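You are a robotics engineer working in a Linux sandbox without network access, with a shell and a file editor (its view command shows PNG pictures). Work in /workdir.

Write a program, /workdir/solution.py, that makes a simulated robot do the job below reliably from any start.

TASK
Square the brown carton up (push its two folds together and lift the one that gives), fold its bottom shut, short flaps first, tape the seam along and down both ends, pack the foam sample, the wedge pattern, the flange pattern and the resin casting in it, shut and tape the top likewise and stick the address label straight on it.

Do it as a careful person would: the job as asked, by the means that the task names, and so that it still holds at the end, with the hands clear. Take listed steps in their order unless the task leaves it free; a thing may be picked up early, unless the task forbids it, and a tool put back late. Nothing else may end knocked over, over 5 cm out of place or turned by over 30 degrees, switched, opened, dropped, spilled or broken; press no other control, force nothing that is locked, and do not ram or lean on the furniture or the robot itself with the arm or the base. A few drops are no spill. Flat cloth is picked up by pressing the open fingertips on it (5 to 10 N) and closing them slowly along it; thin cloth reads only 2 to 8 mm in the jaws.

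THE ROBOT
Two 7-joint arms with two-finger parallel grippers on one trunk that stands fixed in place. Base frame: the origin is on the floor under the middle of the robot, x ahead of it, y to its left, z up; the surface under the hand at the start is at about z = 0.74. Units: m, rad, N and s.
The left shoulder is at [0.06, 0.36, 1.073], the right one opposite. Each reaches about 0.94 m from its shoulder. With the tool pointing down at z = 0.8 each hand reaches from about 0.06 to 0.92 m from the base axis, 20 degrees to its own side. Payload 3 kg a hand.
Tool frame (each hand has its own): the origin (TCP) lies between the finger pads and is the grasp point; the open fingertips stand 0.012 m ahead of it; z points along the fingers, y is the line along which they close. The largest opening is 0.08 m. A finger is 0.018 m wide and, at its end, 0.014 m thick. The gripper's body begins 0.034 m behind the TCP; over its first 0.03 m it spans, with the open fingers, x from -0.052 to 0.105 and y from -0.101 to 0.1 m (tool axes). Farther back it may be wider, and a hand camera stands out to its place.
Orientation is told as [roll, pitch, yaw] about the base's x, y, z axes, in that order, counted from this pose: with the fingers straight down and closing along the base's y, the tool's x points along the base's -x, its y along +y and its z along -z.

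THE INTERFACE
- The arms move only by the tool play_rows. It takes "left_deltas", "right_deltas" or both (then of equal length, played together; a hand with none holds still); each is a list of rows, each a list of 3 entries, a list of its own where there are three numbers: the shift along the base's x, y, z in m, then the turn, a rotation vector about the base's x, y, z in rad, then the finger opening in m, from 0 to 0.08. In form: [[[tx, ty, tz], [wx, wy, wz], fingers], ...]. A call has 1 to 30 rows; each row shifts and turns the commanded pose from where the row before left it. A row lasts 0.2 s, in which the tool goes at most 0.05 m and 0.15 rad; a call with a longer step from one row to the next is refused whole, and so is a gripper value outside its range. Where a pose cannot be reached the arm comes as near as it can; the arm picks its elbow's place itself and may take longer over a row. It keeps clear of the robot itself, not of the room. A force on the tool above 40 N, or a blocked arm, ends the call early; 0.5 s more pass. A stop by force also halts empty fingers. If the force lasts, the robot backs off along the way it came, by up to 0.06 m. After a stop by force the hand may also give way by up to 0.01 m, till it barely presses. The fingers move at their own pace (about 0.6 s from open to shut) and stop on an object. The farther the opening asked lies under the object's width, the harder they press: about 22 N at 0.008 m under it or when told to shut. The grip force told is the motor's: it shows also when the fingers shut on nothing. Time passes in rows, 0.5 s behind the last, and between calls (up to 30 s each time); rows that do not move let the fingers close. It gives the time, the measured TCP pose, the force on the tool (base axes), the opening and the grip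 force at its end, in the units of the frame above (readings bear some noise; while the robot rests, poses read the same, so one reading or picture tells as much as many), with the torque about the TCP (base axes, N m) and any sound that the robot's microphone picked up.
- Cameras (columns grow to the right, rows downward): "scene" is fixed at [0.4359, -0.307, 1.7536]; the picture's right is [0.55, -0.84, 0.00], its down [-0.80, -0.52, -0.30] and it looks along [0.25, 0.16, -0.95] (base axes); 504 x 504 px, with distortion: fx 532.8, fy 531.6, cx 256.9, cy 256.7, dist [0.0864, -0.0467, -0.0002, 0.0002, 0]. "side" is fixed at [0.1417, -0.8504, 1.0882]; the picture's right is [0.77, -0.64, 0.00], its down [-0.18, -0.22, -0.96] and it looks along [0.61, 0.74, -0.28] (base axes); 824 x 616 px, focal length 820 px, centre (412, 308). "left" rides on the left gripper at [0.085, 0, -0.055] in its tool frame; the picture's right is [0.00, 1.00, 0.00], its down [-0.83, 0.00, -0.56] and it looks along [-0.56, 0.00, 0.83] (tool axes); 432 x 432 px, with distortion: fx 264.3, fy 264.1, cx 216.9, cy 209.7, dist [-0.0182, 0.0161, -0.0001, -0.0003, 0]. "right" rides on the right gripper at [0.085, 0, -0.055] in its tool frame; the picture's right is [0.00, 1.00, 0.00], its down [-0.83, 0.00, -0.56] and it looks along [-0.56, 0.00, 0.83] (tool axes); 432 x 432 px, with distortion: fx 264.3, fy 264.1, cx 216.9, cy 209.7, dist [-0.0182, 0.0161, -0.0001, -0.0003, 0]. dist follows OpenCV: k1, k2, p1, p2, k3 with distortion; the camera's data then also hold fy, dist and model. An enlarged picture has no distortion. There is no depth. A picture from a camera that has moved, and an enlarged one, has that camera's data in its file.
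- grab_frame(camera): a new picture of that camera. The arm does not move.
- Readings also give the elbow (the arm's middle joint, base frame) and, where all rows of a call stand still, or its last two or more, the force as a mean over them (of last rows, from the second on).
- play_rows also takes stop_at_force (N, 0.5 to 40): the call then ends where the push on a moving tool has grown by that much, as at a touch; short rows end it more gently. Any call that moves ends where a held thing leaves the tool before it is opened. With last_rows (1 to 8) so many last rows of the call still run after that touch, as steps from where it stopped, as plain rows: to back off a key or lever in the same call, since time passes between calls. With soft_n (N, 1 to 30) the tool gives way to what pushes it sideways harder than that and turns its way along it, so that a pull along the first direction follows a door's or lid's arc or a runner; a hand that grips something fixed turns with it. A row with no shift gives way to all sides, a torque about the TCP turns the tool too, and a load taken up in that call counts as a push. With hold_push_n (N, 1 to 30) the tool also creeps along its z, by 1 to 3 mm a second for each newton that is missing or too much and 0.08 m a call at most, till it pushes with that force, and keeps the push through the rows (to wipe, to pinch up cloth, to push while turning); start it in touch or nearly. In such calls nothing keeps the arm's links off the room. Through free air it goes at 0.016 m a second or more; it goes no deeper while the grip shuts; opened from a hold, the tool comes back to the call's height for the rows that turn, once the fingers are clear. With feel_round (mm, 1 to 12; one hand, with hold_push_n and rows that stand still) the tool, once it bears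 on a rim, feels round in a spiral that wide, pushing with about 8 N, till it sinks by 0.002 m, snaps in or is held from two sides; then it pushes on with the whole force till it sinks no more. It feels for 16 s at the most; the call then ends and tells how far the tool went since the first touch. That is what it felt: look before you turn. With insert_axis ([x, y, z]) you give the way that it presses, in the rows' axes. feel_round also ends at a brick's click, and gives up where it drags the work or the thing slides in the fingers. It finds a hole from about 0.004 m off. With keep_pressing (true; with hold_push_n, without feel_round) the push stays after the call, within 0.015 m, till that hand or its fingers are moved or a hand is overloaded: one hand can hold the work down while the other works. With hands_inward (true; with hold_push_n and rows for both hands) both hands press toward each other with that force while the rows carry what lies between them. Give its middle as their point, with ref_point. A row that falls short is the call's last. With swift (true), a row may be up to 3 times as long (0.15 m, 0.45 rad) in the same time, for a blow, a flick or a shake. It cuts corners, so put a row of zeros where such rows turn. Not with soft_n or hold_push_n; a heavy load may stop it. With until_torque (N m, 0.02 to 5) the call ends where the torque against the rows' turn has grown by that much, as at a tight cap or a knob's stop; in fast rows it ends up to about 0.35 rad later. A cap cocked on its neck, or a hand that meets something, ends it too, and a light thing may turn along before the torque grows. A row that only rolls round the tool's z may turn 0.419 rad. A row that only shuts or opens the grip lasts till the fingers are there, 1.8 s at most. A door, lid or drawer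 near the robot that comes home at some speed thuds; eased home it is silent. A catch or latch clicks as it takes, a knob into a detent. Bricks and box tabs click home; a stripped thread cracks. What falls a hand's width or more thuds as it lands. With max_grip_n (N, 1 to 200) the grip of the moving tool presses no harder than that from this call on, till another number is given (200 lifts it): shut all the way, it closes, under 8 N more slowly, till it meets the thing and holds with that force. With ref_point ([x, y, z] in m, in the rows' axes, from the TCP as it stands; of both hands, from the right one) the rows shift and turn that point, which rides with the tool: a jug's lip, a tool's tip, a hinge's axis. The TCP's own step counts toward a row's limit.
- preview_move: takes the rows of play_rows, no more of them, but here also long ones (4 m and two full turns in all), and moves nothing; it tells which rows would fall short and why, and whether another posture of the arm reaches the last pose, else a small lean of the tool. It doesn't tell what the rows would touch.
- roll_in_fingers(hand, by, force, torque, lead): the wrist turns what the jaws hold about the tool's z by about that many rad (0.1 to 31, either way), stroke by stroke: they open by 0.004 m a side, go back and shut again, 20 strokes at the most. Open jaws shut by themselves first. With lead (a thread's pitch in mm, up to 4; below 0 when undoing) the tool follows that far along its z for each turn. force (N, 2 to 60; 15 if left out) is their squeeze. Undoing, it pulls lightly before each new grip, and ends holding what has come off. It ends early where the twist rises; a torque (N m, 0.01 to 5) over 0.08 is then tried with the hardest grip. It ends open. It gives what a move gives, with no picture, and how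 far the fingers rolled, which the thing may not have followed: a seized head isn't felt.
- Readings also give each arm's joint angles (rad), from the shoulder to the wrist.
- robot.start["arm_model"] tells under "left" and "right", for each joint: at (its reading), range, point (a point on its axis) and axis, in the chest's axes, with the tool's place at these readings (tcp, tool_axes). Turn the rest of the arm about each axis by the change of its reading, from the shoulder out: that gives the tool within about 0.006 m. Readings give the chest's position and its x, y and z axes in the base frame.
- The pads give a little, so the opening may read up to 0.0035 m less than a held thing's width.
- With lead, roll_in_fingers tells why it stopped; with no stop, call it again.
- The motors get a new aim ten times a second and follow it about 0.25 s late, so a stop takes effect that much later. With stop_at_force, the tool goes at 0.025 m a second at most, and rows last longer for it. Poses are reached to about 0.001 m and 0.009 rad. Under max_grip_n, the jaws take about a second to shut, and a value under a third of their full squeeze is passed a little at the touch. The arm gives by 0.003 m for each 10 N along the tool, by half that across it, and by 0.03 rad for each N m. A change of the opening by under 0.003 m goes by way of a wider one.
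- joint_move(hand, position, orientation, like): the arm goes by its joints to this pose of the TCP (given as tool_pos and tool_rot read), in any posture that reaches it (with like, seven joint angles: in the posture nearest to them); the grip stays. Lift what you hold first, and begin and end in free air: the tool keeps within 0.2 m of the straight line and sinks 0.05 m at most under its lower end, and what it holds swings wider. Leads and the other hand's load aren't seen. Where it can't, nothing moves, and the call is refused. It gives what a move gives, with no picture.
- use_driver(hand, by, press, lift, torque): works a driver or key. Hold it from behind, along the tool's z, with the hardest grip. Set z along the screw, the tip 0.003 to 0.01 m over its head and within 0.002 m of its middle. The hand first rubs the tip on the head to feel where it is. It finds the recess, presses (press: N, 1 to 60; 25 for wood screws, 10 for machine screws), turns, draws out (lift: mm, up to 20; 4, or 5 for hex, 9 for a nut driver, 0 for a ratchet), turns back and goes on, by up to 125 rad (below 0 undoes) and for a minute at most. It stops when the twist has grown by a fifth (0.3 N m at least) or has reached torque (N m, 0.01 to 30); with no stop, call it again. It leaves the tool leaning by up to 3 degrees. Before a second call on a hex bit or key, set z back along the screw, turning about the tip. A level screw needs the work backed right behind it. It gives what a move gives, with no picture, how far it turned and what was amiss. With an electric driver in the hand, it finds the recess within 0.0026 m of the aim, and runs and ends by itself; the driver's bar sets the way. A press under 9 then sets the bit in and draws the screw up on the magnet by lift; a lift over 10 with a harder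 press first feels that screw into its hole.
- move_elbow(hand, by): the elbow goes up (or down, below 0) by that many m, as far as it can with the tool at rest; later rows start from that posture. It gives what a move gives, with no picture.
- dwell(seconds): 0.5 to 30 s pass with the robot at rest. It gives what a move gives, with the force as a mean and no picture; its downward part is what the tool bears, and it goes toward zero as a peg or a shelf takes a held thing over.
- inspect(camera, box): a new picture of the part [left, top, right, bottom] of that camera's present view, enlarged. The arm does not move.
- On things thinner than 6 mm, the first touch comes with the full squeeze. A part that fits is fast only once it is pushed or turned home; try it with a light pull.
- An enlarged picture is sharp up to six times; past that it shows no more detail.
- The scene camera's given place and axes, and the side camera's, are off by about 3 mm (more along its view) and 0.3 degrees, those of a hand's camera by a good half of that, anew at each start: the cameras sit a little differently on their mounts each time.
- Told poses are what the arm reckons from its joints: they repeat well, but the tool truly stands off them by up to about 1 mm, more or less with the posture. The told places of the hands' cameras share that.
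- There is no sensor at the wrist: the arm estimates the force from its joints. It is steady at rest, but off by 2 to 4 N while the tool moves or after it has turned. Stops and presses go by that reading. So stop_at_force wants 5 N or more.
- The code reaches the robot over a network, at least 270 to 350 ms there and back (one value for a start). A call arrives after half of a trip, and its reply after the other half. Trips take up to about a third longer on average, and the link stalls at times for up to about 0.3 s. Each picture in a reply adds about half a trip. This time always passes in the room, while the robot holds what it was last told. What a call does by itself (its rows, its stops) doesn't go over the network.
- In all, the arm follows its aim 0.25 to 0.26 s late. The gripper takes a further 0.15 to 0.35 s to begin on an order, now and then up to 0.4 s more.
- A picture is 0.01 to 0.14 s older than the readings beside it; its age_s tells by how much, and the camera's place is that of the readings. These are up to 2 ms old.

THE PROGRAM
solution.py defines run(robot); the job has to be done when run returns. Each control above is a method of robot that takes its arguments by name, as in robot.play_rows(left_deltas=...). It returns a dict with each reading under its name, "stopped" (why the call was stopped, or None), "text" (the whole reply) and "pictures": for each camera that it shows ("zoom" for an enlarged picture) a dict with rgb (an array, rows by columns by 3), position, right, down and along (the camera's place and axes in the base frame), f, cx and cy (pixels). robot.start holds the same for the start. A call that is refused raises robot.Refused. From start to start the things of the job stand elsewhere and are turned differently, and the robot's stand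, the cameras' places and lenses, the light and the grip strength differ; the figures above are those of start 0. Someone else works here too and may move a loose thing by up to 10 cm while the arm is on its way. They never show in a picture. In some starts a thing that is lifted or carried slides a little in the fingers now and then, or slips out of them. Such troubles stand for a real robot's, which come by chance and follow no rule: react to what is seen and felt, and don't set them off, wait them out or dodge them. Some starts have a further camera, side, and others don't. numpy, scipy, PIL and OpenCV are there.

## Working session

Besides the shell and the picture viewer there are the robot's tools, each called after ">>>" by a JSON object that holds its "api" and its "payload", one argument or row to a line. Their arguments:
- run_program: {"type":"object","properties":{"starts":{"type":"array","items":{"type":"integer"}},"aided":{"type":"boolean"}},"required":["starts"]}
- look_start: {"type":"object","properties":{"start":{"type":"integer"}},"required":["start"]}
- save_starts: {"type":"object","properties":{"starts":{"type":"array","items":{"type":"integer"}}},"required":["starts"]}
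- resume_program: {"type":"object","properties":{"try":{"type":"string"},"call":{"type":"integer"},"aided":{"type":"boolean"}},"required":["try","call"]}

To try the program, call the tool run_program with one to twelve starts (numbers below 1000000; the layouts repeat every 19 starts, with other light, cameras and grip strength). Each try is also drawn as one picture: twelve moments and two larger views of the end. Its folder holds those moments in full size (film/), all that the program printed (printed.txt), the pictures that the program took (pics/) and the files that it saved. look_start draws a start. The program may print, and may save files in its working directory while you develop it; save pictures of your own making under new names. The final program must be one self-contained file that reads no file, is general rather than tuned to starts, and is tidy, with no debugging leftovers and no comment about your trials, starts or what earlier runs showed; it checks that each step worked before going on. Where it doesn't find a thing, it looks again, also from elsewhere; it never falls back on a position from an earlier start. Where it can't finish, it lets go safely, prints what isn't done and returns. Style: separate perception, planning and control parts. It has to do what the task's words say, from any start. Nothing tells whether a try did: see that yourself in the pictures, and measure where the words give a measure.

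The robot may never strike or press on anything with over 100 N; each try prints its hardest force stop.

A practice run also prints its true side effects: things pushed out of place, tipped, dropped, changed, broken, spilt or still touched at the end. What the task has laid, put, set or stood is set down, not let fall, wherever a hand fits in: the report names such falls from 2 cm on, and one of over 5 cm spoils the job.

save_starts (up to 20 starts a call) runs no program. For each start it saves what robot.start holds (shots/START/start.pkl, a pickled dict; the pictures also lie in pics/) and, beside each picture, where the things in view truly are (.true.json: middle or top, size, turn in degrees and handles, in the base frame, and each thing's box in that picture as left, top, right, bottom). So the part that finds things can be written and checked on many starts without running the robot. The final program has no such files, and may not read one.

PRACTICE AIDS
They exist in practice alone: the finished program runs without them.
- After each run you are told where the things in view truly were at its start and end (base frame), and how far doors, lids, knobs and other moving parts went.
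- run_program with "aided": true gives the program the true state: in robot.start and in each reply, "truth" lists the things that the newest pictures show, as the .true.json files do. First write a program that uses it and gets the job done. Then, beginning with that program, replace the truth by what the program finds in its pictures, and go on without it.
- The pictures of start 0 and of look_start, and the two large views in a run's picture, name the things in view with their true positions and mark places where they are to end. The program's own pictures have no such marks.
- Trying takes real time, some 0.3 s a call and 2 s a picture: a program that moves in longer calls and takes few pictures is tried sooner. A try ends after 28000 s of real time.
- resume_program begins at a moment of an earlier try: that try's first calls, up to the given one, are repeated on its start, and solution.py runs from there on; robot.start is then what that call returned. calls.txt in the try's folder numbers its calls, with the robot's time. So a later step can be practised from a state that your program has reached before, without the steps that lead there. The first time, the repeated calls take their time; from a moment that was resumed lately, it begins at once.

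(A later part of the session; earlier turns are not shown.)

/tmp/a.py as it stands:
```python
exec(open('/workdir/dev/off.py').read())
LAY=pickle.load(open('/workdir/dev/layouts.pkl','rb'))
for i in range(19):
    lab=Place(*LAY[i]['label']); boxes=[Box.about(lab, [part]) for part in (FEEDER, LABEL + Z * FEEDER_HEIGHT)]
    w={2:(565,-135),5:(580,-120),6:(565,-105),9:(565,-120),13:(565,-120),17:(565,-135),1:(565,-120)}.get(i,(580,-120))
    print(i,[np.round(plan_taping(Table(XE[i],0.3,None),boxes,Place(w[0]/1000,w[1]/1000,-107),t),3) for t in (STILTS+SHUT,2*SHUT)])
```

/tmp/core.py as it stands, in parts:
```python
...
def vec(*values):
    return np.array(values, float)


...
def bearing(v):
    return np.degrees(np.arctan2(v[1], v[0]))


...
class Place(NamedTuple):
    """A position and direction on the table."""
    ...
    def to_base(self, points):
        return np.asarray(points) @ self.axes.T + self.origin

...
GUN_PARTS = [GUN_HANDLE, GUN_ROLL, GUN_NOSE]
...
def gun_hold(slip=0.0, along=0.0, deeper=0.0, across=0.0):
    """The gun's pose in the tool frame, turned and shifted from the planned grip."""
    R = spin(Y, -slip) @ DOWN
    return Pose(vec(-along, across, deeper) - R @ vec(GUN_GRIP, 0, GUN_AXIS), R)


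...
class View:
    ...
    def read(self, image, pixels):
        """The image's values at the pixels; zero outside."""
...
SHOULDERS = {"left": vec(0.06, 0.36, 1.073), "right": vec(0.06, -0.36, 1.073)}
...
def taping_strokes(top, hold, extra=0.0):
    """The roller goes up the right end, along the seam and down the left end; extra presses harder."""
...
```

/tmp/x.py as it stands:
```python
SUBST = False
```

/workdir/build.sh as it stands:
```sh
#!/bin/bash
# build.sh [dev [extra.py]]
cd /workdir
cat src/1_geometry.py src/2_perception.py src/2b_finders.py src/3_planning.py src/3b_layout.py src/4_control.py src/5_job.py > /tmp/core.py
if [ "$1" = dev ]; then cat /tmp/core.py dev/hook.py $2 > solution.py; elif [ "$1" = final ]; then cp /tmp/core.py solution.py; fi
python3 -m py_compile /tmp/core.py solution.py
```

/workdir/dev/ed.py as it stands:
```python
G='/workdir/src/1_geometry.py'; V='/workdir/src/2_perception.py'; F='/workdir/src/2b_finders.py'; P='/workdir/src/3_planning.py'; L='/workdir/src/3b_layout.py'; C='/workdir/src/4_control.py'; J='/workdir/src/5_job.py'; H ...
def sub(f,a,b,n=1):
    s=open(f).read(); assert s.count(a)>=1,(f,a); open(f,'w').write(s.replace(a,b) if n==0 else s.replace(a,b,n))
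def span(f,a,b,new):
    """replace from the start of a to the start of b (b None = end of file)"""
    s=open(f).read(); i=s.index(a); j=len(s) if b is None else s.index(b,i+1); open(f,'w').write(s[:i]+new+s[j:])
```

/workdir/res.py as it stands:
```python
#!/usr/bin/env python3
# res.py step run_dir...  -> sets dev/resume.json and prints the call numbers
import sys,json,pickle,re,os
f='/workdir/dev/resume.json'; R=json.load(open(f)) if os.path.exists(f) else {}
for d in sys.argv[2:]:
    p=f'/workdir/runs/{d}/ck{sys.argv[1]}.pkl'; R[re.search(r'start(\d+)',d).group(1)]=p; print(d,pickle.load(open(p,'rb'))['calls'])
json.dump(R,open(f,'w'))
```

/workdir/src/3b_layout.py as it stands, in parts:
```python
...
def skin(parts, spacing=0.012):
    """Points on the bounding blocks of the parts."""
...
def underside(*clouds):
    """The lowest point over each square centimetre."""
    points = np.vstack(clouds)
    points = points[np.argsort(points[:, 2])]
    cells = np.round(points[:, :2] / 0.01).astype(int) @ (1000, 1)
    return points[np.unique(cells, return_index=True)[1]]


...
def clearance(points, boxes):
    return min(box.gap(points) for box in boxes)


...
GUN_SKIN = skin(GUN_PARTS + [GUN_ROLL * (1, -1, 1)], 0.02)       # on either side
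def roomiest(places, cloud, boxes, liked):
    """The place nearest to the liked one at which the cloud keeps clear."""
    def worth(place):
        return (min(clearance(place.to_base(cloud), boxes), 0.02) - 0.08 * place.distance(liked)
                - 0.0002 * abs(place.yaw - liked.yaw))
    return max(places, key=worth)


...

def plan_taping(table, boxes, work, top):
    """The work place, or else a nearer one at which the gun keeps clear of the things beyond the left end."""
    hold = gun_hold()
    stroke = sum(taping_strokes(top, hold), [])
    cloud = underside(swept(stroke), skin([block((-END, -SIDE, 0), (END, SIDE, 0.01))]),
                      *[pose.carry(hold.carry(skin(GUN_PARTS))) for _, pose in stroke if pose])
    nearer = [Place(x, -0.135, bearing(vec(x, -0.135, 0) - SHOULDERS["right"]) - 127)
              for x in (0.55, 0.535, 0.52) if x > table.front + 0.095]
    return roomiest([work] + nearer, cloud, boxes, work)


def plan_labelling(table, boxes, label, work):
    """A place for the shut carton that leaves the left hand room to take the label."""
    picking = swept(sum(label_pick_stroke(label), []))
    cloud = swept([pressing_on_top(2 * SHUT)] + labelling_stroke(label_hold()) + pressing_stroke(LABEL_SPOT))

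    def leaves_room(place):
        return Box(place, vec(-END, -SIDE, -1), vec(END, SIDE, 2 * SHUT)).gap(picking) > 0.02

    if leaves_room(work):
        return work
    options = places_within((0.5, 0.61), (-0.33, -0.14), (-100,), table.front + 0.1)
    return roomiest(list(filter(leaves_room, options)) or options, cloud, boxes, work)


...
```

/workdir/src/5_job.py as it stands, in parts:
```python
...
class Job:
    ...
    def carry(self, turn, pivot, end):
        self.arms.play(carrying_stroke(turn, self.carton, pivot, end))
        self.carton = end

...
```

```bash
cd /workdir; cat > /tmp/e.py <<'E'
exec(open('/workdir/dev/ed.py').read())
span(L,"def plan_taping(","def plan_labelling",'''def plan_taping(table, boxes, work, top):
    """The work place, or else a nearer one at which the gun keeps clear of the things beyond the left end."""
    hold = gun_hold()
    cloud = underside(*[pose.carry(hold.carry(GUN_SKIN[:len(skin(GUN_PARTS, 0.02))]))
                        for _, pose in sum(taping_strokes(top, hold), []) if pose])
    nearer = [Place(x, -0.135, bearing(vec(x, -0.135, 0) - SHOULDERS["right"]) - 127.5)
              for x in (0.55, 0.535) if x > table.front + 0.095]
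    if clearance(work.to_base(cloud), boxes) > 0.012:
        return work
    return roomiest([work] + nearer, cloud, boxes, work)


''')
sub(L,"GUN_SKIN[:len(skin(GUN_PARTS, 0.02))]","skin(GUN_PARTS)")
E
python3 /tmp/e.py; ./build.sh dev /tmp/x.py;  python3 /tmp/a.py | grep -v "0.58,   -0.12, -107.  \]), array(\[   0.58"; ./res.py 14 061_start81; tail -22 runs/064_start81/log.txt | cut -c1-200
```

```text
1 [array([   0.565,   -0.12 , -107.   ]), array([   0.565,   -0.12 , -107.   ])]
2 [array([   0.565,   -0.135, -107.   ]), array([   0.565,   -0.135, -107.   ])]
5 [array([   0.58,   -0.12, -107.  ]), array([   0.535,   -0.135, -102.154])]
6 [array([   0.565,   -0.105, -107.   ]), array([   0.565,   -0.105, -107.   ])]
9 [array([   0.565,   -0.12 , -107.   ]), array([   0.55 ,   -0.135, -102.836])]
13 [array([   0.565,   -0.12 , -107.   ]), array([   0.565,   -0.12 , -107.   ])]
17 [array([   0.565,   -0.135, -107.   ]), array([   0.565,   -0.135, -107.   ])]
061_start81 264
[306 802] SEE stick_label/see_shut_carton 516,-164,-100.2 stage 0 [] score 0.89 cpu0.1
[307 810]   stick_label 17  l485,-96,979 F-2,4,-1 w0 q2.5,-1.4,-1.8,2.3,-0.4,0.2,-2.7 g21 r430,-236,1100 F0,4,1 w78 q-0.1,-0.6,0.3,2.5,0.3,1.1,-1.1 g0
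[308 811]   stick_label 4  l484,-96,949 F-1,5,2 w0 q2.5,-1.4,-1.8,2.2,-0.5,0.2,-2.8 g22
[309 811] LABEL_SEEN middle 474,-146,922 yaw -100.9 true 474,-145,919 260.0 cpu0.0
[310 813]   stick_label 4  l487,-89,923 F-0,5,2 w0 q2.5,-1.5,-1.9,2.2,-0.5,0.2,-2.8 g22
[311 813] LABEL_SEEN middle 477,-139,897 yaw -100.0 true 477,-137,893 261.0 cpu0.0
[312 816]   stick_label 4  l487,-89,918 F-0,4,2 w0 q2.5,-1.5,-1.9,2.2,-0.5,0.2,-2.8 g21
[313 816] LABEL_SEEN middle 477,-138,891 yaw -100.0 true 477,-137,888 261.0 cpu0.0
[314 823]   stick_label 30  l489,-79,864 F-0,7,2 w0 q2.5,-1.6,-1.9,2.2,-0.5,0.2,-2.9 g21 r476,-154,854 F0,3,0 w30 q0.1,0.2,0.4,2.6,0.2,0.3,-1.1 g0
[315 829]   stick_label 22  l507,19,987 F-2,3,-1 w12 q2.2,-1.0,-1.7,2.3,-0.4,0.5,-2.6 g0 r475,-154,950 F0,3,-1 w30 q0.0,-0.1,0.4,2.5,0.3,0.6,-1.2 g0
[315 829] STEP 15 press the label down
[316 833]   press_label/see_stuck_label/see_shut_carton/see_carton/travel 17  l425,6,1102 F-1,4,-1 w80 q1.4,-0.2,-0.6,2.2,-0.1,1.0,-0.2 g0 r372,-293,1101 F0,5,-1 w80 q-0.1,-0.9,0.3,2.7,0.3,1.2,-0.8 g0
[318 833] SEE press_label/see_stuck_label/see_shut_carton 516,-164,-100.2 stage 0 [] score 0.90 cpu0.1
[318 833] FIND_STUCK_LABEL [-0.025 -0.043  0.781] cpu0.1
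[319 841]   press_label 30  r482,-108,864 F0,4,2 w12 q0.1,0.2,0.4,2.5,0.1,0.4,-1.0 g0
[320 848]   press_label 30  r487,-86,864 F-1,4,-1 w44 q0.1,0.2,0.4,2.4,0.1,0.4,-0.9 g0
[321 855]   press_label 30  r470,-178,853 F-4,2,10 w44 q-0.0,0.1,0.4,2.6,0.2,0.3,-1.2 g0
[322 857]   press_label 5  r470,-178,963 F-1,2,-0 w44 q-0.0,-0.2,0.4,2.6,0.3,0.7,-1.2 g0
[323 859]   press_label/see_stuck_label/see_shut_carton/see_carton/travel 8  l427,7,1100 F0,2,0 w80 q1.4,-0.2,-0.6,2.2,-0.1,1.0,-0.2 g0 r372,-293,1100 F2,1,0 w80 q-0.2,-0.9,0.3,2.7,0.3,1.2,-0.8 g0
[325 859] SEE press_label/see_stuck_label/see_shut_carton 516,-164,-100.2 stage 0 [] score 0.91 cpu0.1
[325 859] FIND_STUCK_LABEL [-0.025 -0.043  0.734] cpu0.1
[325 859] END 
```

>>> {"api": "resume_program", "payload": {
  "try": "061_start81",
  "call": 264,
  "aided": true
}}

```text
start 81: the program ran to its end; ended at 1023 s after 127 calls; force stops 0; side effects: none; picture: runs/065_start81/film.png
truly, at the start (base frame, m): foam sample middle [0.446, -0.087, 0.755], turned 122.0 degrees; brown carton inside top [0.443, -0.35, 0.823], turned -88.0 degrees; wedge pattern middle [0.425, 0.083, 0.753], turned 77.0 degrees; flange pattern middle [0.553, 0.13, 0.755], turned -100.0 degrees; resin casting middle [0.587, -0.048, 0.757], turned 71.0 degrees; address label middle [0.675, 0.038, 0.815], turned -87.0 degrees; brown carton left bottom flap middle [0.399, -0.321, 0.748], turned to 0.0 degrees (shut 90.0, open 0.0); brown carton front bottom flap middle [0.397, -0.352, 0.742], turned to 0.0 degrees (shut 90.0, open 0.0); brown carton left wall middle [0.484, -0.318, 0.748], turned to 2.0 degrees (shut 90.0, open 0.0); label feeder middle [0.701, 0.039, 0.777], turned -87.0 degrees; brown carton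 back bottom flap middle [0.403, -0.511, 0.751], turned to 0.0 degrees (shut 90.0, open 0.0); brown carton back wall middle [0.491, -0.508, 0.751], turned to 178.0 degrees (shut 90.0, open 0.0); brown carton right bottom flap middle [0.408, -0.541, 0.745], turned to -0.0 degrees (shut 90.0, open 0.0); brown carton left top flap middle [0.569, -0.315, 0.748], turned to 0.0 degrees (shut 90.0, open 0.0); brown carton front top flap middle [0.574, -0.345, 0.742], turned to 0.0 degrees (shut 90.0, open 0.0); brown carton right wall middle [0.493, -0.538, 0.745], turned to 2.0 degrees (shut 90.0, open 0.0)
truly, at the end (base frame, m): brown carton middle [0.673, -0.347, 0.79], turned -108.0 degrees; flange pattern middle [0.564, -0.34, 0.761], turned -116.0 degrees; resin casting middle [0.578, -0.298, 0.763], turned -14.0 degrees; address label middle [0.554, -0.289, 0.866], turned 161.0 degrees; brown carton back top flap middle [0.547, -0.309, 0.863], turned to 52.5 degrees (shut 90.0, open 0.0); brown carton right top flap middle [0.572, -0.39, 0.836], turned to 87.9 degrees (shut 90.0, open 0.0); brown carton front top flap middle [0.642, -0.337, 0.863], turned to 52.4 degrees (shut 90.0, open 0.0); brown carton left top flap middle [0.617, -0.255, 0.836], turned to 87.9 degrees (shut 90.0, open 0.0); brown carton right wall middle [0.56, -0.429, 0.79], turned to 89.1 degrees (shut 90.0, open 0.0); brown carton back wall middle [0.516, -0.299, 0.79], turned to 90.9 degrees (shut 90.0, open 0.0); brown carton left wall middle [0.629, -0.216, 0.79], turned to 89.1 degrees (shut 90.0, open 0.0)
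truly, parts that move: brown carton left bottom flap turns from 90 (shut) to 0 (open) degrees: 0 at the start, 0 to 89.7 on the way, 89.7 at the end; brown carton front bottom flap turns from 90 (shut) to 0 (open) degrees: 0 at the start, 0 to 90 on the way, 89.9 at the end; brown carton left wall turns from 90 (shut) to 0 (open) degrees: 2 at the start, 2 to 89.2 on the way, 89.1 at the end; brown carton back bottom flap turns from 90 (shut) to 0 (open) degrees: 0 at the start, 0 to 90 on the way, 89.9 at the end; brown carton back wall turns from 90 (shut) to 0 (open) degrees: 178 at the start, 90.8 to 178 on the way, 90.9 at the end; brown carton right bottom flap turns from 90 (shut) to 0 (open) degrees: -0 at the start, -0 to 89.7 on the way, 89.7 at the end; brown carton left top flap turns from 90 (shut) to 0 (open) degrees: 0 at the start, 0 to 90 on the way, 87.9 at the end; brown carton front top flap turns from 90 (shut) to 0 (open) degrees: 0 at the start, 0 to 90.3 on the way, 52.4 at the end
Could not press the label down: the label doesn't lie flat on the top
Could not press the label down: the label doesn't lie flat on the top
Could not press the label down: the label doesn't lie flat on the top
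Could not press the label down: the label doesn't lie flat on the top
Could not press the label down: the label doesn't lie flat on the top
Could not press the label down: the label doesn't lie flat on the top
Not done: press the label down
```

```bash
cd /workdir; head -42 runs/065_start81/log.txt | cut -c1-200; tail -8 runs/061_start81/log.txt | cut -c1-200
```

```text
[264 716] STEP 14 stick the label on
[265 717]   stick_label/see_shut_carton/see_carton/travel 2  l505,36,1101 F0,5,-2 w80 q0.5,-0.1,0.1,2.1,0.1,1.0,-0.5 g0 r443,-261,1101 F0,-0,0 w80 q0.0,-0.6,0.2,2.6,0.2,1.1,-0.6 g0
[267 717] SEE stick_label/see_shut_carton 577,-158,-107.3 stage 1 [] score 0.88 cpu0.1
[267 717] PLAN_LABELLING 560,-165,-100.0 cpu0.2
[268 726]   stick_label/bring_shut_carton 30  l575,-78,869 F0,3,-0 w38 q0.4,0.6,0.2,1.9,0.8,0.6,-1.8 g1 r544,-253,869 F-3,1,2 w39 q0.3,0.2,-0.1,2.4,1.1,0.7,-2.2 g1
[269 729]   stick_label/bring_shut_carton 9  l575,-77,983 F1,2,-1 w79 q0.5,0.4,0.2,1.9,0.7,0.8,-1.6 g0 r545,-254,984 F1,-1,1 w79 q0.2,-0.1,-0.2,2.4,0.8,0.8,-1.9 g0
[270 731]   stick_label/bring_shut_carton/see_shut_carton/see_carton/travel 8  l469,5,1101 F-0,4,0 w79 q0.6,-0.1,0.1,2.1,0.1,1.0,-0.4 g0 r416,-295,1102 F-2,-4,0 w79 q-0.0,-0.7,0.2,2.6,0.2,1.1,-0.7 g0
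[272 731] SEE stick_label/bring_shut_carton/see_shut_carton 562,-164,-100.0 stage 1 [] score 0.88 cpu0.2
[273 735]   stick_label/take_label/face_label 8  l564,33,1060 F-2,6,-0 w30 q0.5,0.0,0.2,2.3,-1.6,0.6,0.4 g0
[274 735] PREVIEW every row is in reach
[275 736]   stick_label/take_label/face_label 2  l564,33,980 F-2,4,0 w30 q0.5,0.2,0.2,2.3,-1.8,0.6,0.7 g0
[276 736] FIND_LABEL 674,39,2.6 d-1.1,1.0,-0.4 cpu0.1
[277 742]   stick_label/take_label 18  l619,37,824 F-7,8,7 w5 q0.5,0.6,0.1,2.0,-2.1,0.7,1.0 g22
[278 746]   stick_label/take_label 12  l551,34,979 F-2,5,-0 w0 q0.5,0.1,0.2,2.3,-1.8,0.6,0.7 g21
[279 748]   stick_label/see_shut_carton/see_carton/travel 9  l471,5,1101 F0,3,-2 w0 q0.6,-0.1,0.1,2.1,0.1,1.0,-0.4 g21 r419,-292,1101 F-1,2,1 w79 q-0.0,-0.7,0.2,2.6,0.2,1.1,-0.7 g0
[281 748] SEE stick_label/see_shut_carton 562,-164,-100.1 stage 1 [] score 0.90 cpu0.2
[282 756]   stick_label 17  l532,-96,978 F-0,6,2 w0 q-0.6,1.2,1.4,2.1,0.3,0.3,-3.3 g20 r477,-237,1100 F-1,-1,1 w79 q0.1,-0.4,0.2,2.4,0.2,1.1,-1.0 g0
[283 758]   stick_label 4  l532,-96,948 F-0,7,1 w0 q-0.6,1.2,1.3,2.1,0.2,0.3,-3.3 g20
[284 758] LABEL_SEEN middle 522,-148,922 yaw -101.0 true 522,-147,918 260.0 cpu0.1
[285 760]   stick_label 4  l534,-86,921 F-1,5,1 w0 q-0.6,1.3,1.3,2.1,0.2,0.3,-3.3 g21
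[286 760] LABEL_SEEN middle 524,-141,904 yaw -99.3 true 524,-143,905 260.0 cpu0.0
[287 762]   stick_label 4  l537,-79,900 F-0,3,1 w0 q-0.6,1.3,1.3,2.1,0.1,0.3,-3.3 g21
[288 762] LABEL_SEEN middle 527,-131,889 yaw -98.9 true 524,-137,897 260.0 cpu0.0
[289 769]   stick_label 30  l538,-81,863 F1,6,-1 w0 q-0.6,1.4,1.2,2.1,0.1,0.3,-3.3 g21 r522,-152,855 F-2,-2,7 w30 q0.2,0.2,0.2,2.4,0.2,0.4,-1.2 g0
[290 775]   stick_label 22  l554,17,987 F0,3,1 w12 q-0.8,0.8,1.3,2.2,0.1,0.5,-3.0 g0 r521,-154,950 F-2,-2,-1 w30 q0.2,0.0,0.2,2.4,0.2,0.6,-1.2 g0
[290 775] STEP 15 press the label down
[291 779]   press_label/see_stuck_label/see_shut_carton/see_carton/travel 17  l473,6,1102 F-0,6,-1 w80 q-1.7,0.1,2.4,2.1,-0.0,1.0,-0.3 g0 r418,-292,1100 F-0,-0,2 w80 q0.0,-0.7,0.1,2.6,0.2,1.1,-0.7 g0
[292 784] JM press_label/see_stuck_label/see_shut_carton/see_carton/travel/reposture left 472,6,1101 [ 0.6 -0.1  0.1  2.1  0.1  1.  -0.4] None
[294 784] SEE press_label/see_stuck_label/see_shut_carton 561,-163,-99.7 stage 1 [] score 0.87 cpu0.1
[294 784] FIND_STUCK_LABEL None cpu0.1
[295 792]   press_label 30  r528,-109,865 F-2,-3,4 w12 q0.3,0.3,0.2,2.4,0.1,0.4,-1.1 g0
[296 800] MOVED press_label 567,-123,-101.0 -> 581,-126,-106.0
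[296 800]   press_label 30  r533,-85,865 F-2,2,4 w44 q0.2,0.3,0.3,2.3,0.0,0.4,-0.9 g0
[297 806] MOVED press_label 581,-126,-106.0 -> 566,-216,-105.0
[297 806]   press_label 30  r517,-178,854 F-1,1,10 w44 q0.0,0.2,0.3,2.5,0.1,0.4,-1.2 g0
[298 808]   press_label 5  r516,-178,964 F-0,-1,-1 w44 q0.0,-0.0,0.4,2.4,0.2,0.7,-1.2 g0
[299 811]   press_label/see_stuck_label/see_shut_carton/see_carton/travel 8  l469,6,1102 F0,2,-2 w80 q0.6,-0.1,0.1,2.1,0.1,1.0,-0.4 g0 r418,-293,1100 F-0,-0,0 w80 q-0.2,-0.7,0.3,2.6,0.3,1.1,-0.8 g0
[302 813]   press_label/see_stuck_label/see_shut_carton/see_carton/travel 3  l470,7,1151 F0,4,-2 w80 q0.7,-0.1,0.0,2.0,0.0,1.1,-0.4 g0 r419,-293,1151 F1,-1,1 w80 q-0.2,-0.7,0.3,2.5,0.2,1.2,-0.8 g0
[304 813] SEE press_label/see_stuck_label/see_shut_carton 567,-216,-104.4 stage 1 [] score 0.89 d0.2,-0.1,0.6 h50 a89 [88. 88. 52. 52.] cpu0.4
[304 813] FIND_STUCK_LABEL None cpu0.1
[304 813] TROUBLE the label doesn't lie flat on the top
[307 816]   let_go/back_off 1  l470,8,1151 F0,4,-2 w80 q0.7,-0.1,0.0,2.0,0.0,1.1,-0.4 g0
[1083 1930]   stick_label/take_label/glances/look_over_table/travel 8  l378,194,1131 F-0,5,-2 w80 q0.7,-0.6,-0.2,2.5,-0.1,1.3,0.2 g0 r376,-513,1132 F0,-1,-1 w78 q-0.7,-0.7,0.2,2.5,0.1,1.3,-0.9 g0
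[1086 1933]   stick_label/take_label/glances/look_over_table/travel 6  l575,194,1132 F1,5,-1 w80 q0.6,-0.0,-0.3,1.9,-0.0,1.3,-0.1 g0 r577,-514,1131 F-1,0,1 w78 q-0.6,-0.1,0.4,2.0,-0.0,1.2,-0.7 g0
[1088 1933] FIND_LABEL None - cpu1.0
[1089 1938]   stick_label/take_label/glances/look_over_table/travel 6  l409,88,1150 F0,6,-0 w80 q0.8,-0.3,-0.1,2.2,0.1,1.4,0.8 g0 r409,-408,1150 F0,-1,-2 w78 q-0.6,-0.6,0.4,2.4,0.2,1.5,-0.1 g0
[1092 1942]   stick_label/take_label/glances/look_over_table/travel 6  l607,88,1150 F1,5,-3 w80 q0.6,0.2,-0.2,1.5,0.1,1.5,0.6 g0 r607,-408,1150 F3,-2,-2 w78 q-0.6,0.1,0.6,1.8,-0.0,1.5,0.1 g0
[1094 1942] FIND_LABEL None - cpu1.1
[1094 1942] TROUBLE can't see the label on its feeder
[1096 1942] END fo -82,-15,22 y91 t0 | we 72,-5,20 y125 t0 | fl 28,-21,22 y-8 t7 | re -24,-20,23 y92 t9
```

View /workdir/runs/065_start81/film.png

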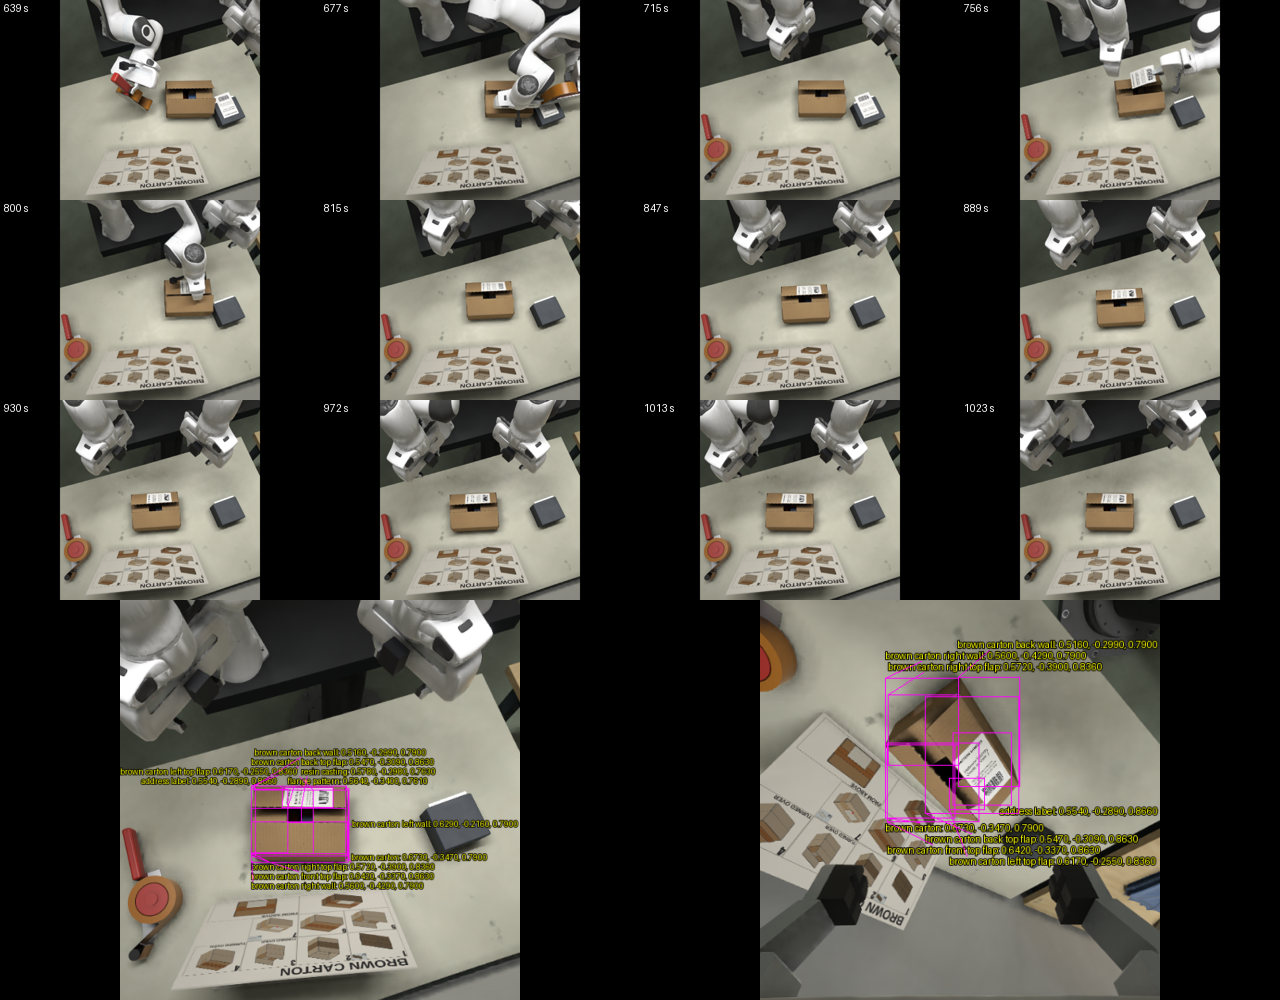

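```bash
cd /workdir; cat /tmp/dry.sh; for i in 5 9 11; do python3 dev/fake.py n $i | cut -c1-400; done; echo 'SUBST = False' > /tmp/x.py; ./build.sh dev /tmp/x.py
```

```text
cd /workdir; (python3 dev/fake.py n 0 1 2 3 4 5 6 7 8 9 > /tmp/a.txt 2>&1 &  python3 dev/fake.py n 10 11 12 13 14 15 16 17 18 > /tmp/b.txt 2>&1; wait)
cat /tmp/a.txt /tmp/b.txt | grep -v "All done" | sed -e 's/np.float64//g' -e 's/calls.*cpu/cpu/' -e "s/[' ]\+/ /g" -e 's/make_room/mr/g' -e 's/turn_upright/tu/g' -e 's/park\/pick//g' -e 's/ pattern//g' -e 's/feeder/F/g' -e 's/0\.\([0-9]\{3\}\)/\1/g' | cut -c1-320
All done.
5 t724 calls 188 cpu 13 S 0.560,-0.270,-92 M 0.485,-0.285,-97 True W 0.565,-0.120,-107 L 0.530,-0.180,-100 {'feeder:stand_upl': 0.009, 'feeder:packl': 0.01} {'parked': 'lll'}
All done.
9 t725 calls 189 cpu 18 S 0.515,-0.240,-92 M 0.500,-0.270,-97 True W 0.565,-0.120,-107 L 0.545,-0.165,-100 {} {'parked': 'lll', 'grasp foam samplemake_room/park/pick': None}
     pull foam sample left [-0.08  0.    0.  ] 0.016
All done.
11 t700 calls 183 cpu 17 S 0.605,-0.240,-92 M 0.575,-0.210,-97 False W 0.580,-0.120,-107 L 0.560,-0.255,-100 {} {'parked': 'lll'}
```

>>> {"api": "run_program", "payload": {
  "starts": [95,96,97,98,99,100,101,102,103,104,105,106],
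  "aided": false
}}

```text
start 95: the program ran to its end; ended at 776 s after 286 calls; force stops 0; side effects: none; picture: runs/066_start95/film.png
truly, at the start (base frame, m): brown carton middle [0.703, -0.266, 0.742], turned -73.0 degrees; foam sample middle [0.538, 0.03, 0.755], turned -135.0 degrees; brown carton inside top [0.663, -0.278, 0.823], turned -73.0 degrees; wedge pattern middle [0.657, 0.064, 0.753], turned 43.0 degrees; flange pattern middle [0.534, 0.188, 0.755], turned -4.0 degrees; resin casting middle [0.614, -0.091, 0.757], turned -116.0 degrees; address label middle [0.777, -0.039, 0.815], turned -73.0 degrees; brown carton left bottom flap middle [0.613, -0.262, 0.748], turned to 0.0 degrees (shut 90.0, open 0.0); brown carton front bottom flap middle [0.618, -0.292, 0.742], turned to 0.0 degrees (shut 90.0, open 0.0); brown carton back bottom flap middle [0.665, -0.445, 0.751], turned to 0.0 degrees (shut 90.0, open 0.0); brown carton left wall middle [0.694, -0.237, 0.748], turned to 2.0 degrees (shut 90.0, open 0.0); label feeder middle [0.802, -0.031, 0.777], turned -73.0 degrees; brown carton right bottom flap middle [0.677, -0.472, 0.745], turned to -0.0 degrees (shut 90.0, open 0.0); brown carton back wall middle [0.75, -0.419, 0.751], turned to 178.0 degrees (shut 90.0, open 0.0); brown carton right wall middle [0.759, -0.448, 0.745], turned to 2.0 degrees (shut 90.0, open 0.0); brown carton left top flap middle [0.775, -0.212, 0.748], turned to 0.0 degrees (shut 90.0, open 0.0)
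truly, at the end (base frame, m): brown carton middle [0.67, -0.297, 0.79], turned -100.0 degrees; foam sample middle [0.593, -0.2, 0.762], turned 167.0 degrees; brown carton inside top [0.589, -0.284, 0.748], turned -100.0 degrees; wedge pattern middle [0.57, -0.354, 0.76], turned 24.0 degrees; flange pattern middle [0.561, -0.315, 0.762], turned -53.0 degrees; resin casting middle [0.575, -0.262, 0.763], turned 170.0 degrees; address label middle [0.555, -0.253, 0.84], turned 171.0 degrees; brown carton right top flap middle [0.577, -0.354, 0.834], turned to 89.9 degrees (shut 90.0, open 0.0); brown carton left top flap middle [0.601, -0.214, 0.834], turned to 89.9 degrees (shut 90.0, open 0.0); brown carton back top flap middle [0.548, -0.278, 0.838], turned to 90.2 degrees (shut 90.0, open 0.0); brown carton right wall middle [0.57, -0.394, 0.79], turned to 89.7 degrees (shut 90.0, open 0.0); brown carton left wall middle [0.607, -0.174, 0.79], turned to 89.7 degrees (shut 90.0, open 0.0); brown carton front top flap middle [0.63, -0.291, 0.838], turned to 90.2 degrees (shut 90.0, open 0.0); brown carton back wall middle [0.508, -0.271, 0.79], turned to 90.3 degrees (shut 90.0, open 0.0); brown carton right bottom flap middle [0.577, -0.354, 0.745], turned to 89.7 degrees (shut 90.0, open 0.0); brown carton left bottom flap middle [0.601, -0.214, 0.745], turned to 89.7 degrees (shut 90.0, open 0.0)
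truly, parts that move: brown carton left bottom flap turns from 90 (shut) to 0 (open) degrees: 0 at the start, 0 to 115.2 on the way, 89.7 at the end; brown carton front bottom flap turns from 90 (shut) to 0 (open) degrees: 0 at the start, 0 to 90.2 on the way, 90 at the end; brown carton back bottom flap turns from 90 (shut) to 0 (open) degrees: 0 at the start, -0.6 to 90.3 on the way, 90 at the end; brown carton left wall turns from 90 (shut) to 0 (open) degrees: 2 at the start, 2 to 90.6 on the way, 89.7 at the end; brown carton right bottom flap turns from 90 (shut) to 0 (open) degrees: -0 at the start, -0 to 118.2 on the way, 89.7 at the end; brown carton back wall turns from 90 (shut) to 0 (open) degrees: 178 at the start, 89.4 to 178 on the way, 90.3 at the end; brown carton right wall turns from 90 (shut) to 0 (open) degrees: 2 at the start, 2 to 90.6 on the way, 89.7 at the end; brown carton left top flap turns from 90 (shut) to 0 (open) degrees: 0 at the start, -0.9 to 106.8 on the way, 89.9 at the end
All done.

start 96: the program ran to its end; ended at 791 s after 300 calls; force stops 0; side effects: none; picture: runs/066_start96/film.png
truly, at the start (base frame, m): foam sample middle [0.447, 0.152, 0.755], turned 104.0 degrees; brown carton inside top [0.683, -0.1, 0.823], turned -148.0 degrees; wedge pattern middle [0.499, 0.033, 0.753], turned 44.0 degrees; flange pattern middle [0.531, 0.288, 0.755], turned 111.0 degrees; resin casting middle [0.627, 0.11, 0.757], turned -86.0 degrees; address label middle [0.755, 0.14, 0.815], turned -90.0 degrees; brown carton back wall middle [0.57, -0.22, 0.751], turned to 178.0 degrees (shut 90.0, open 0.0); brown carton right wall middle [0.544, -0.237, 0.745], turned to 2.0 degrees (shut 90.0, open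 0.0); brown carton right bottom flap middle [0.499, -0.164, 0.745], turned to -0.0 degrees (shut 90.0, open 0.0); brown carton back bottom flap middle [0.523, -0.145, 0.751], turned to 0.0 degrees (shut 90.0, open 0.0); brown carton right top flap middle [0.59, -0.308, 0.745], turned to -0.0 degrees (shut 90.0, open 0.0); brown carton back top flap middle [0.617, -0.296, 0.751], turned to 0.0 degrees (shut 90.0, open 0.0); label feeder middle [0.781, 0.14, 0.777], turned -90.0 degrees; brown carton front bottom flap middle [0.658, -0.06, 0.742], turned to 0.0 degrees (shut 90.0, open 0.0); brown carton front top flap middle [0.753, -0.211, 0.742], turned to 0.0 degrees (shut 90.0, open 0.0); brown carton left wall middle [0.731, -0.119, 0.748], turned to 2.0 degrees (shut 90.0, open 0.0)
truly, at the end (base frame, m): brown carton middle [0.665, -0.151, 0.79], turned -106.0 degrees; wedge pattern middle [0.557, -0.195, 0.76], turned 11.0 degrees; flange pattern middle [0.557, -0.151, 0.762], turned 66.0 degrees; resin casting middle [0.575, -0.102, 0.763], turned -18.0 degrees; address label middle [0.552, -0.096, 0.84], turned 165.0 degrees; brown carton right top flap middle [0.566, -0.198, 0.834], turned to 89.9 degrees (shut 90.0, open 0.0); brown carton left top flap middle [0.605, -0.062, 0.834], turned to 89.9 degrees (shut 90.0, open 0.0); brown carton back top flap middle [0.546, -0.12, 0.838], turned to 90.2 degrees (shut 90.0, open 0.0); brown carton right wall middle [0.556, -0.238, 0.79], turned to 89.1 degrees (shut 90.0, open 0.0); brown carton left wall middle [0.615, -0.022, 0.79], turned to 89.1 degrees (shut 90.0, open 0.0); brown carton front top flap middle [0.626, -0.14, 0.838], turned to 90.2 degrees (shut 90.0, open 0.0); brown carton back wall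 middle [0.506, -0.109, 0.79], turned to 90.9 degrees (shut 90.0, open 0.0); brown carton back bottom flap middle [0.546, -0.12, 0.742], turned to 90.0 degrees (shut 90.0, open 0.0); brown carton front bottom flap middle [0.626, -0.14, 0.742], turned to 90.0 degrees (shut 90.0, open 0.0); label feeder middle [0.781, 0.14, 0.777], turned -90.0 degrees
truly, parts that move: brown carton back wall turns from 90 (shut) to 0 (open) degrees: 178 at the start, 89.9 to 178 on the way, 90.9 at the end; brown carton right wall turns from 90 (shut) to 0 (open) degrees: 2 at the start, 2 to 90.1 on the way, 89.1 at the end; brown carton right bottom flap turns from 90 (shut) to 0 (open) degrees: -0 at the start, -0 to 118.1 on the way, 89.7 at the end; brown carton back bottom flap turns from 90 (shut) to 0 (open) degrees: 0 at the start, -1.5 to 90.3 on the way, 90 at the end; brown carton right top flap turns from 90 (shut) to 0 (open) degrees: -0 at the start, -0.1 to 110.8 on the way, 89.9 at the end; brown carton back top flap turns from 90 (shut) to 0 (open) degrees: 0 at the start, -50.1 to 90.3 on the way, 90.2 at the end; brown carton front bottom flap turns from 90 (shut) to 0 (open) degrees: 0 at the start, -1.5 to 90.2 on the way, 90 at the end; brown carton front top flap turns from 90 (shut) to 0 (open) degrees: 0 at the start, -35.9 to 90.3 on the way, 90.2 at the end
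Could not pack the wedge pattern: stopped in row 8 (left hand): the held thing left the tool; the commanded pose is now the measured one
All done.

start 97: the program ran to its end; ended at 802 s after 295 calls; force stops 0; side effects: none; picture: runs/066_start97/film.png
truly, at the start (base frame, m): brown carton middle [0.575, -0.267, 0.742], turned -74.0 degrees; foam sample middle [0.578, -0.088, 0.755], turned 130.0 degrees; brown carton inside top [0.534, -0.279, 0.823], turned -74.0 degrees; wedge pattern middle [0.528, 0.148, 0.753], turned -8.0 degrees; flange pattern middle [0.616, 0.056, 0.755], turned 151.0 degrees; resin casting middle [0.466, -0.011, 0.757], turned 108.0 degrees; address label middle [0.729, -0.019, 0.815], turned -61.0 degrees; brown carton back bottom flap middle [0.532, -0.445, 0.751], turned to 0.0 degrees (shut 90.0, open 0.0); brown carton front bottom flap middle [0.489, -0.291, 0.742], turned to 0.0 degrees (shut 90.0, open 0.0); brown carton left bottom flap middle [0.485, -0.261, 0.748], turned to 0.0 degrees (shut 90.0, open 0.0); brown carton right bottom flap middle [0.544, -0.473, 0.745], turned to -0.0 degrees (shut 90.0, open 0.0); brown carton back wall middle [0.618, -0.421, 0.751], turned to 178.0 degrees (shut 90.0, open 0.0); brown carton left wall middle [0.566, -0.238, 0.748], turned to 2.0 degrees (shut 90.0, open 0.0); brown carton right wall middle [0.626, -0.45, 0.745], turned to 2.0 degrees (shut 90.0, open 0.0); brown carton back top flap middle [0.703, -0.397, 0.751], turned to 0.0 degrees (shut 90.0, open 0.0); brown carton front top flap middle [0.66, -0.243, 0.742], turned to 0.0 degrees (shut 90.0, open 0.0)
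truly, at the end (base frame, m): brown carton middle [0.628, -0.313, 0.79], turned -101.0 degrees; foam sample middle [0.549, -0.216, 0.762], turned -11.0 degrees; brown carton inside top [0.547, -0.298, 0.748], turned -101.0 degrees; wedge pattern middle [0.526, -0.369, 0.76], turned 19.0 degrees; flange pattern middle [0.522, -0.322, 0.762], turned 141.0 degrees; resin casting middle [0.535, -0.274, 0.763], turned -10.0 degrees; address label middle [0.512, -0.265, 0.84], turned 169.0 degrees; brown carton right top flap middle [0.533, -0.368, 0.834], turned to 89.9 degrees (shut 90.0, open 0.0); brown carton left top flap middle [0.561, -0.229, 0.834], turned to 89.9 degrees (shut 90.0, open 0.0); brown carton back top flap middle [0.506, -0.291, 0.838], turned to 90.2 degrees (shut 90.0, open 0.0); brown carton right wall middle [0.526, -0.408, 0.79], turned to 89.4 degrees (shut 90.0, open 0.0); brown carton left wall middle [0.568, -0.189, 0.79], turned to 89.4 degrees (shut 90.0, open 0.0); brown carton front top flap middle [0.588, -0.306, 0.838], turned to 90.2 degrees (shut 90.0, open 0.0); brown carton back wall middle [0.467, -0.284, 0.79], turned to 90.6 degrees (shut 90.0, open 0.0); brown carton right bottom flap middle [0.533, -0.368, 0.745], turned to 89.7 degrees (shut 90.0, open 0.0); brown carton left bottom flap middle [0.561, -0.229, 0.745], turned to 89.7 degrees (shut 90.0, open 0.0)
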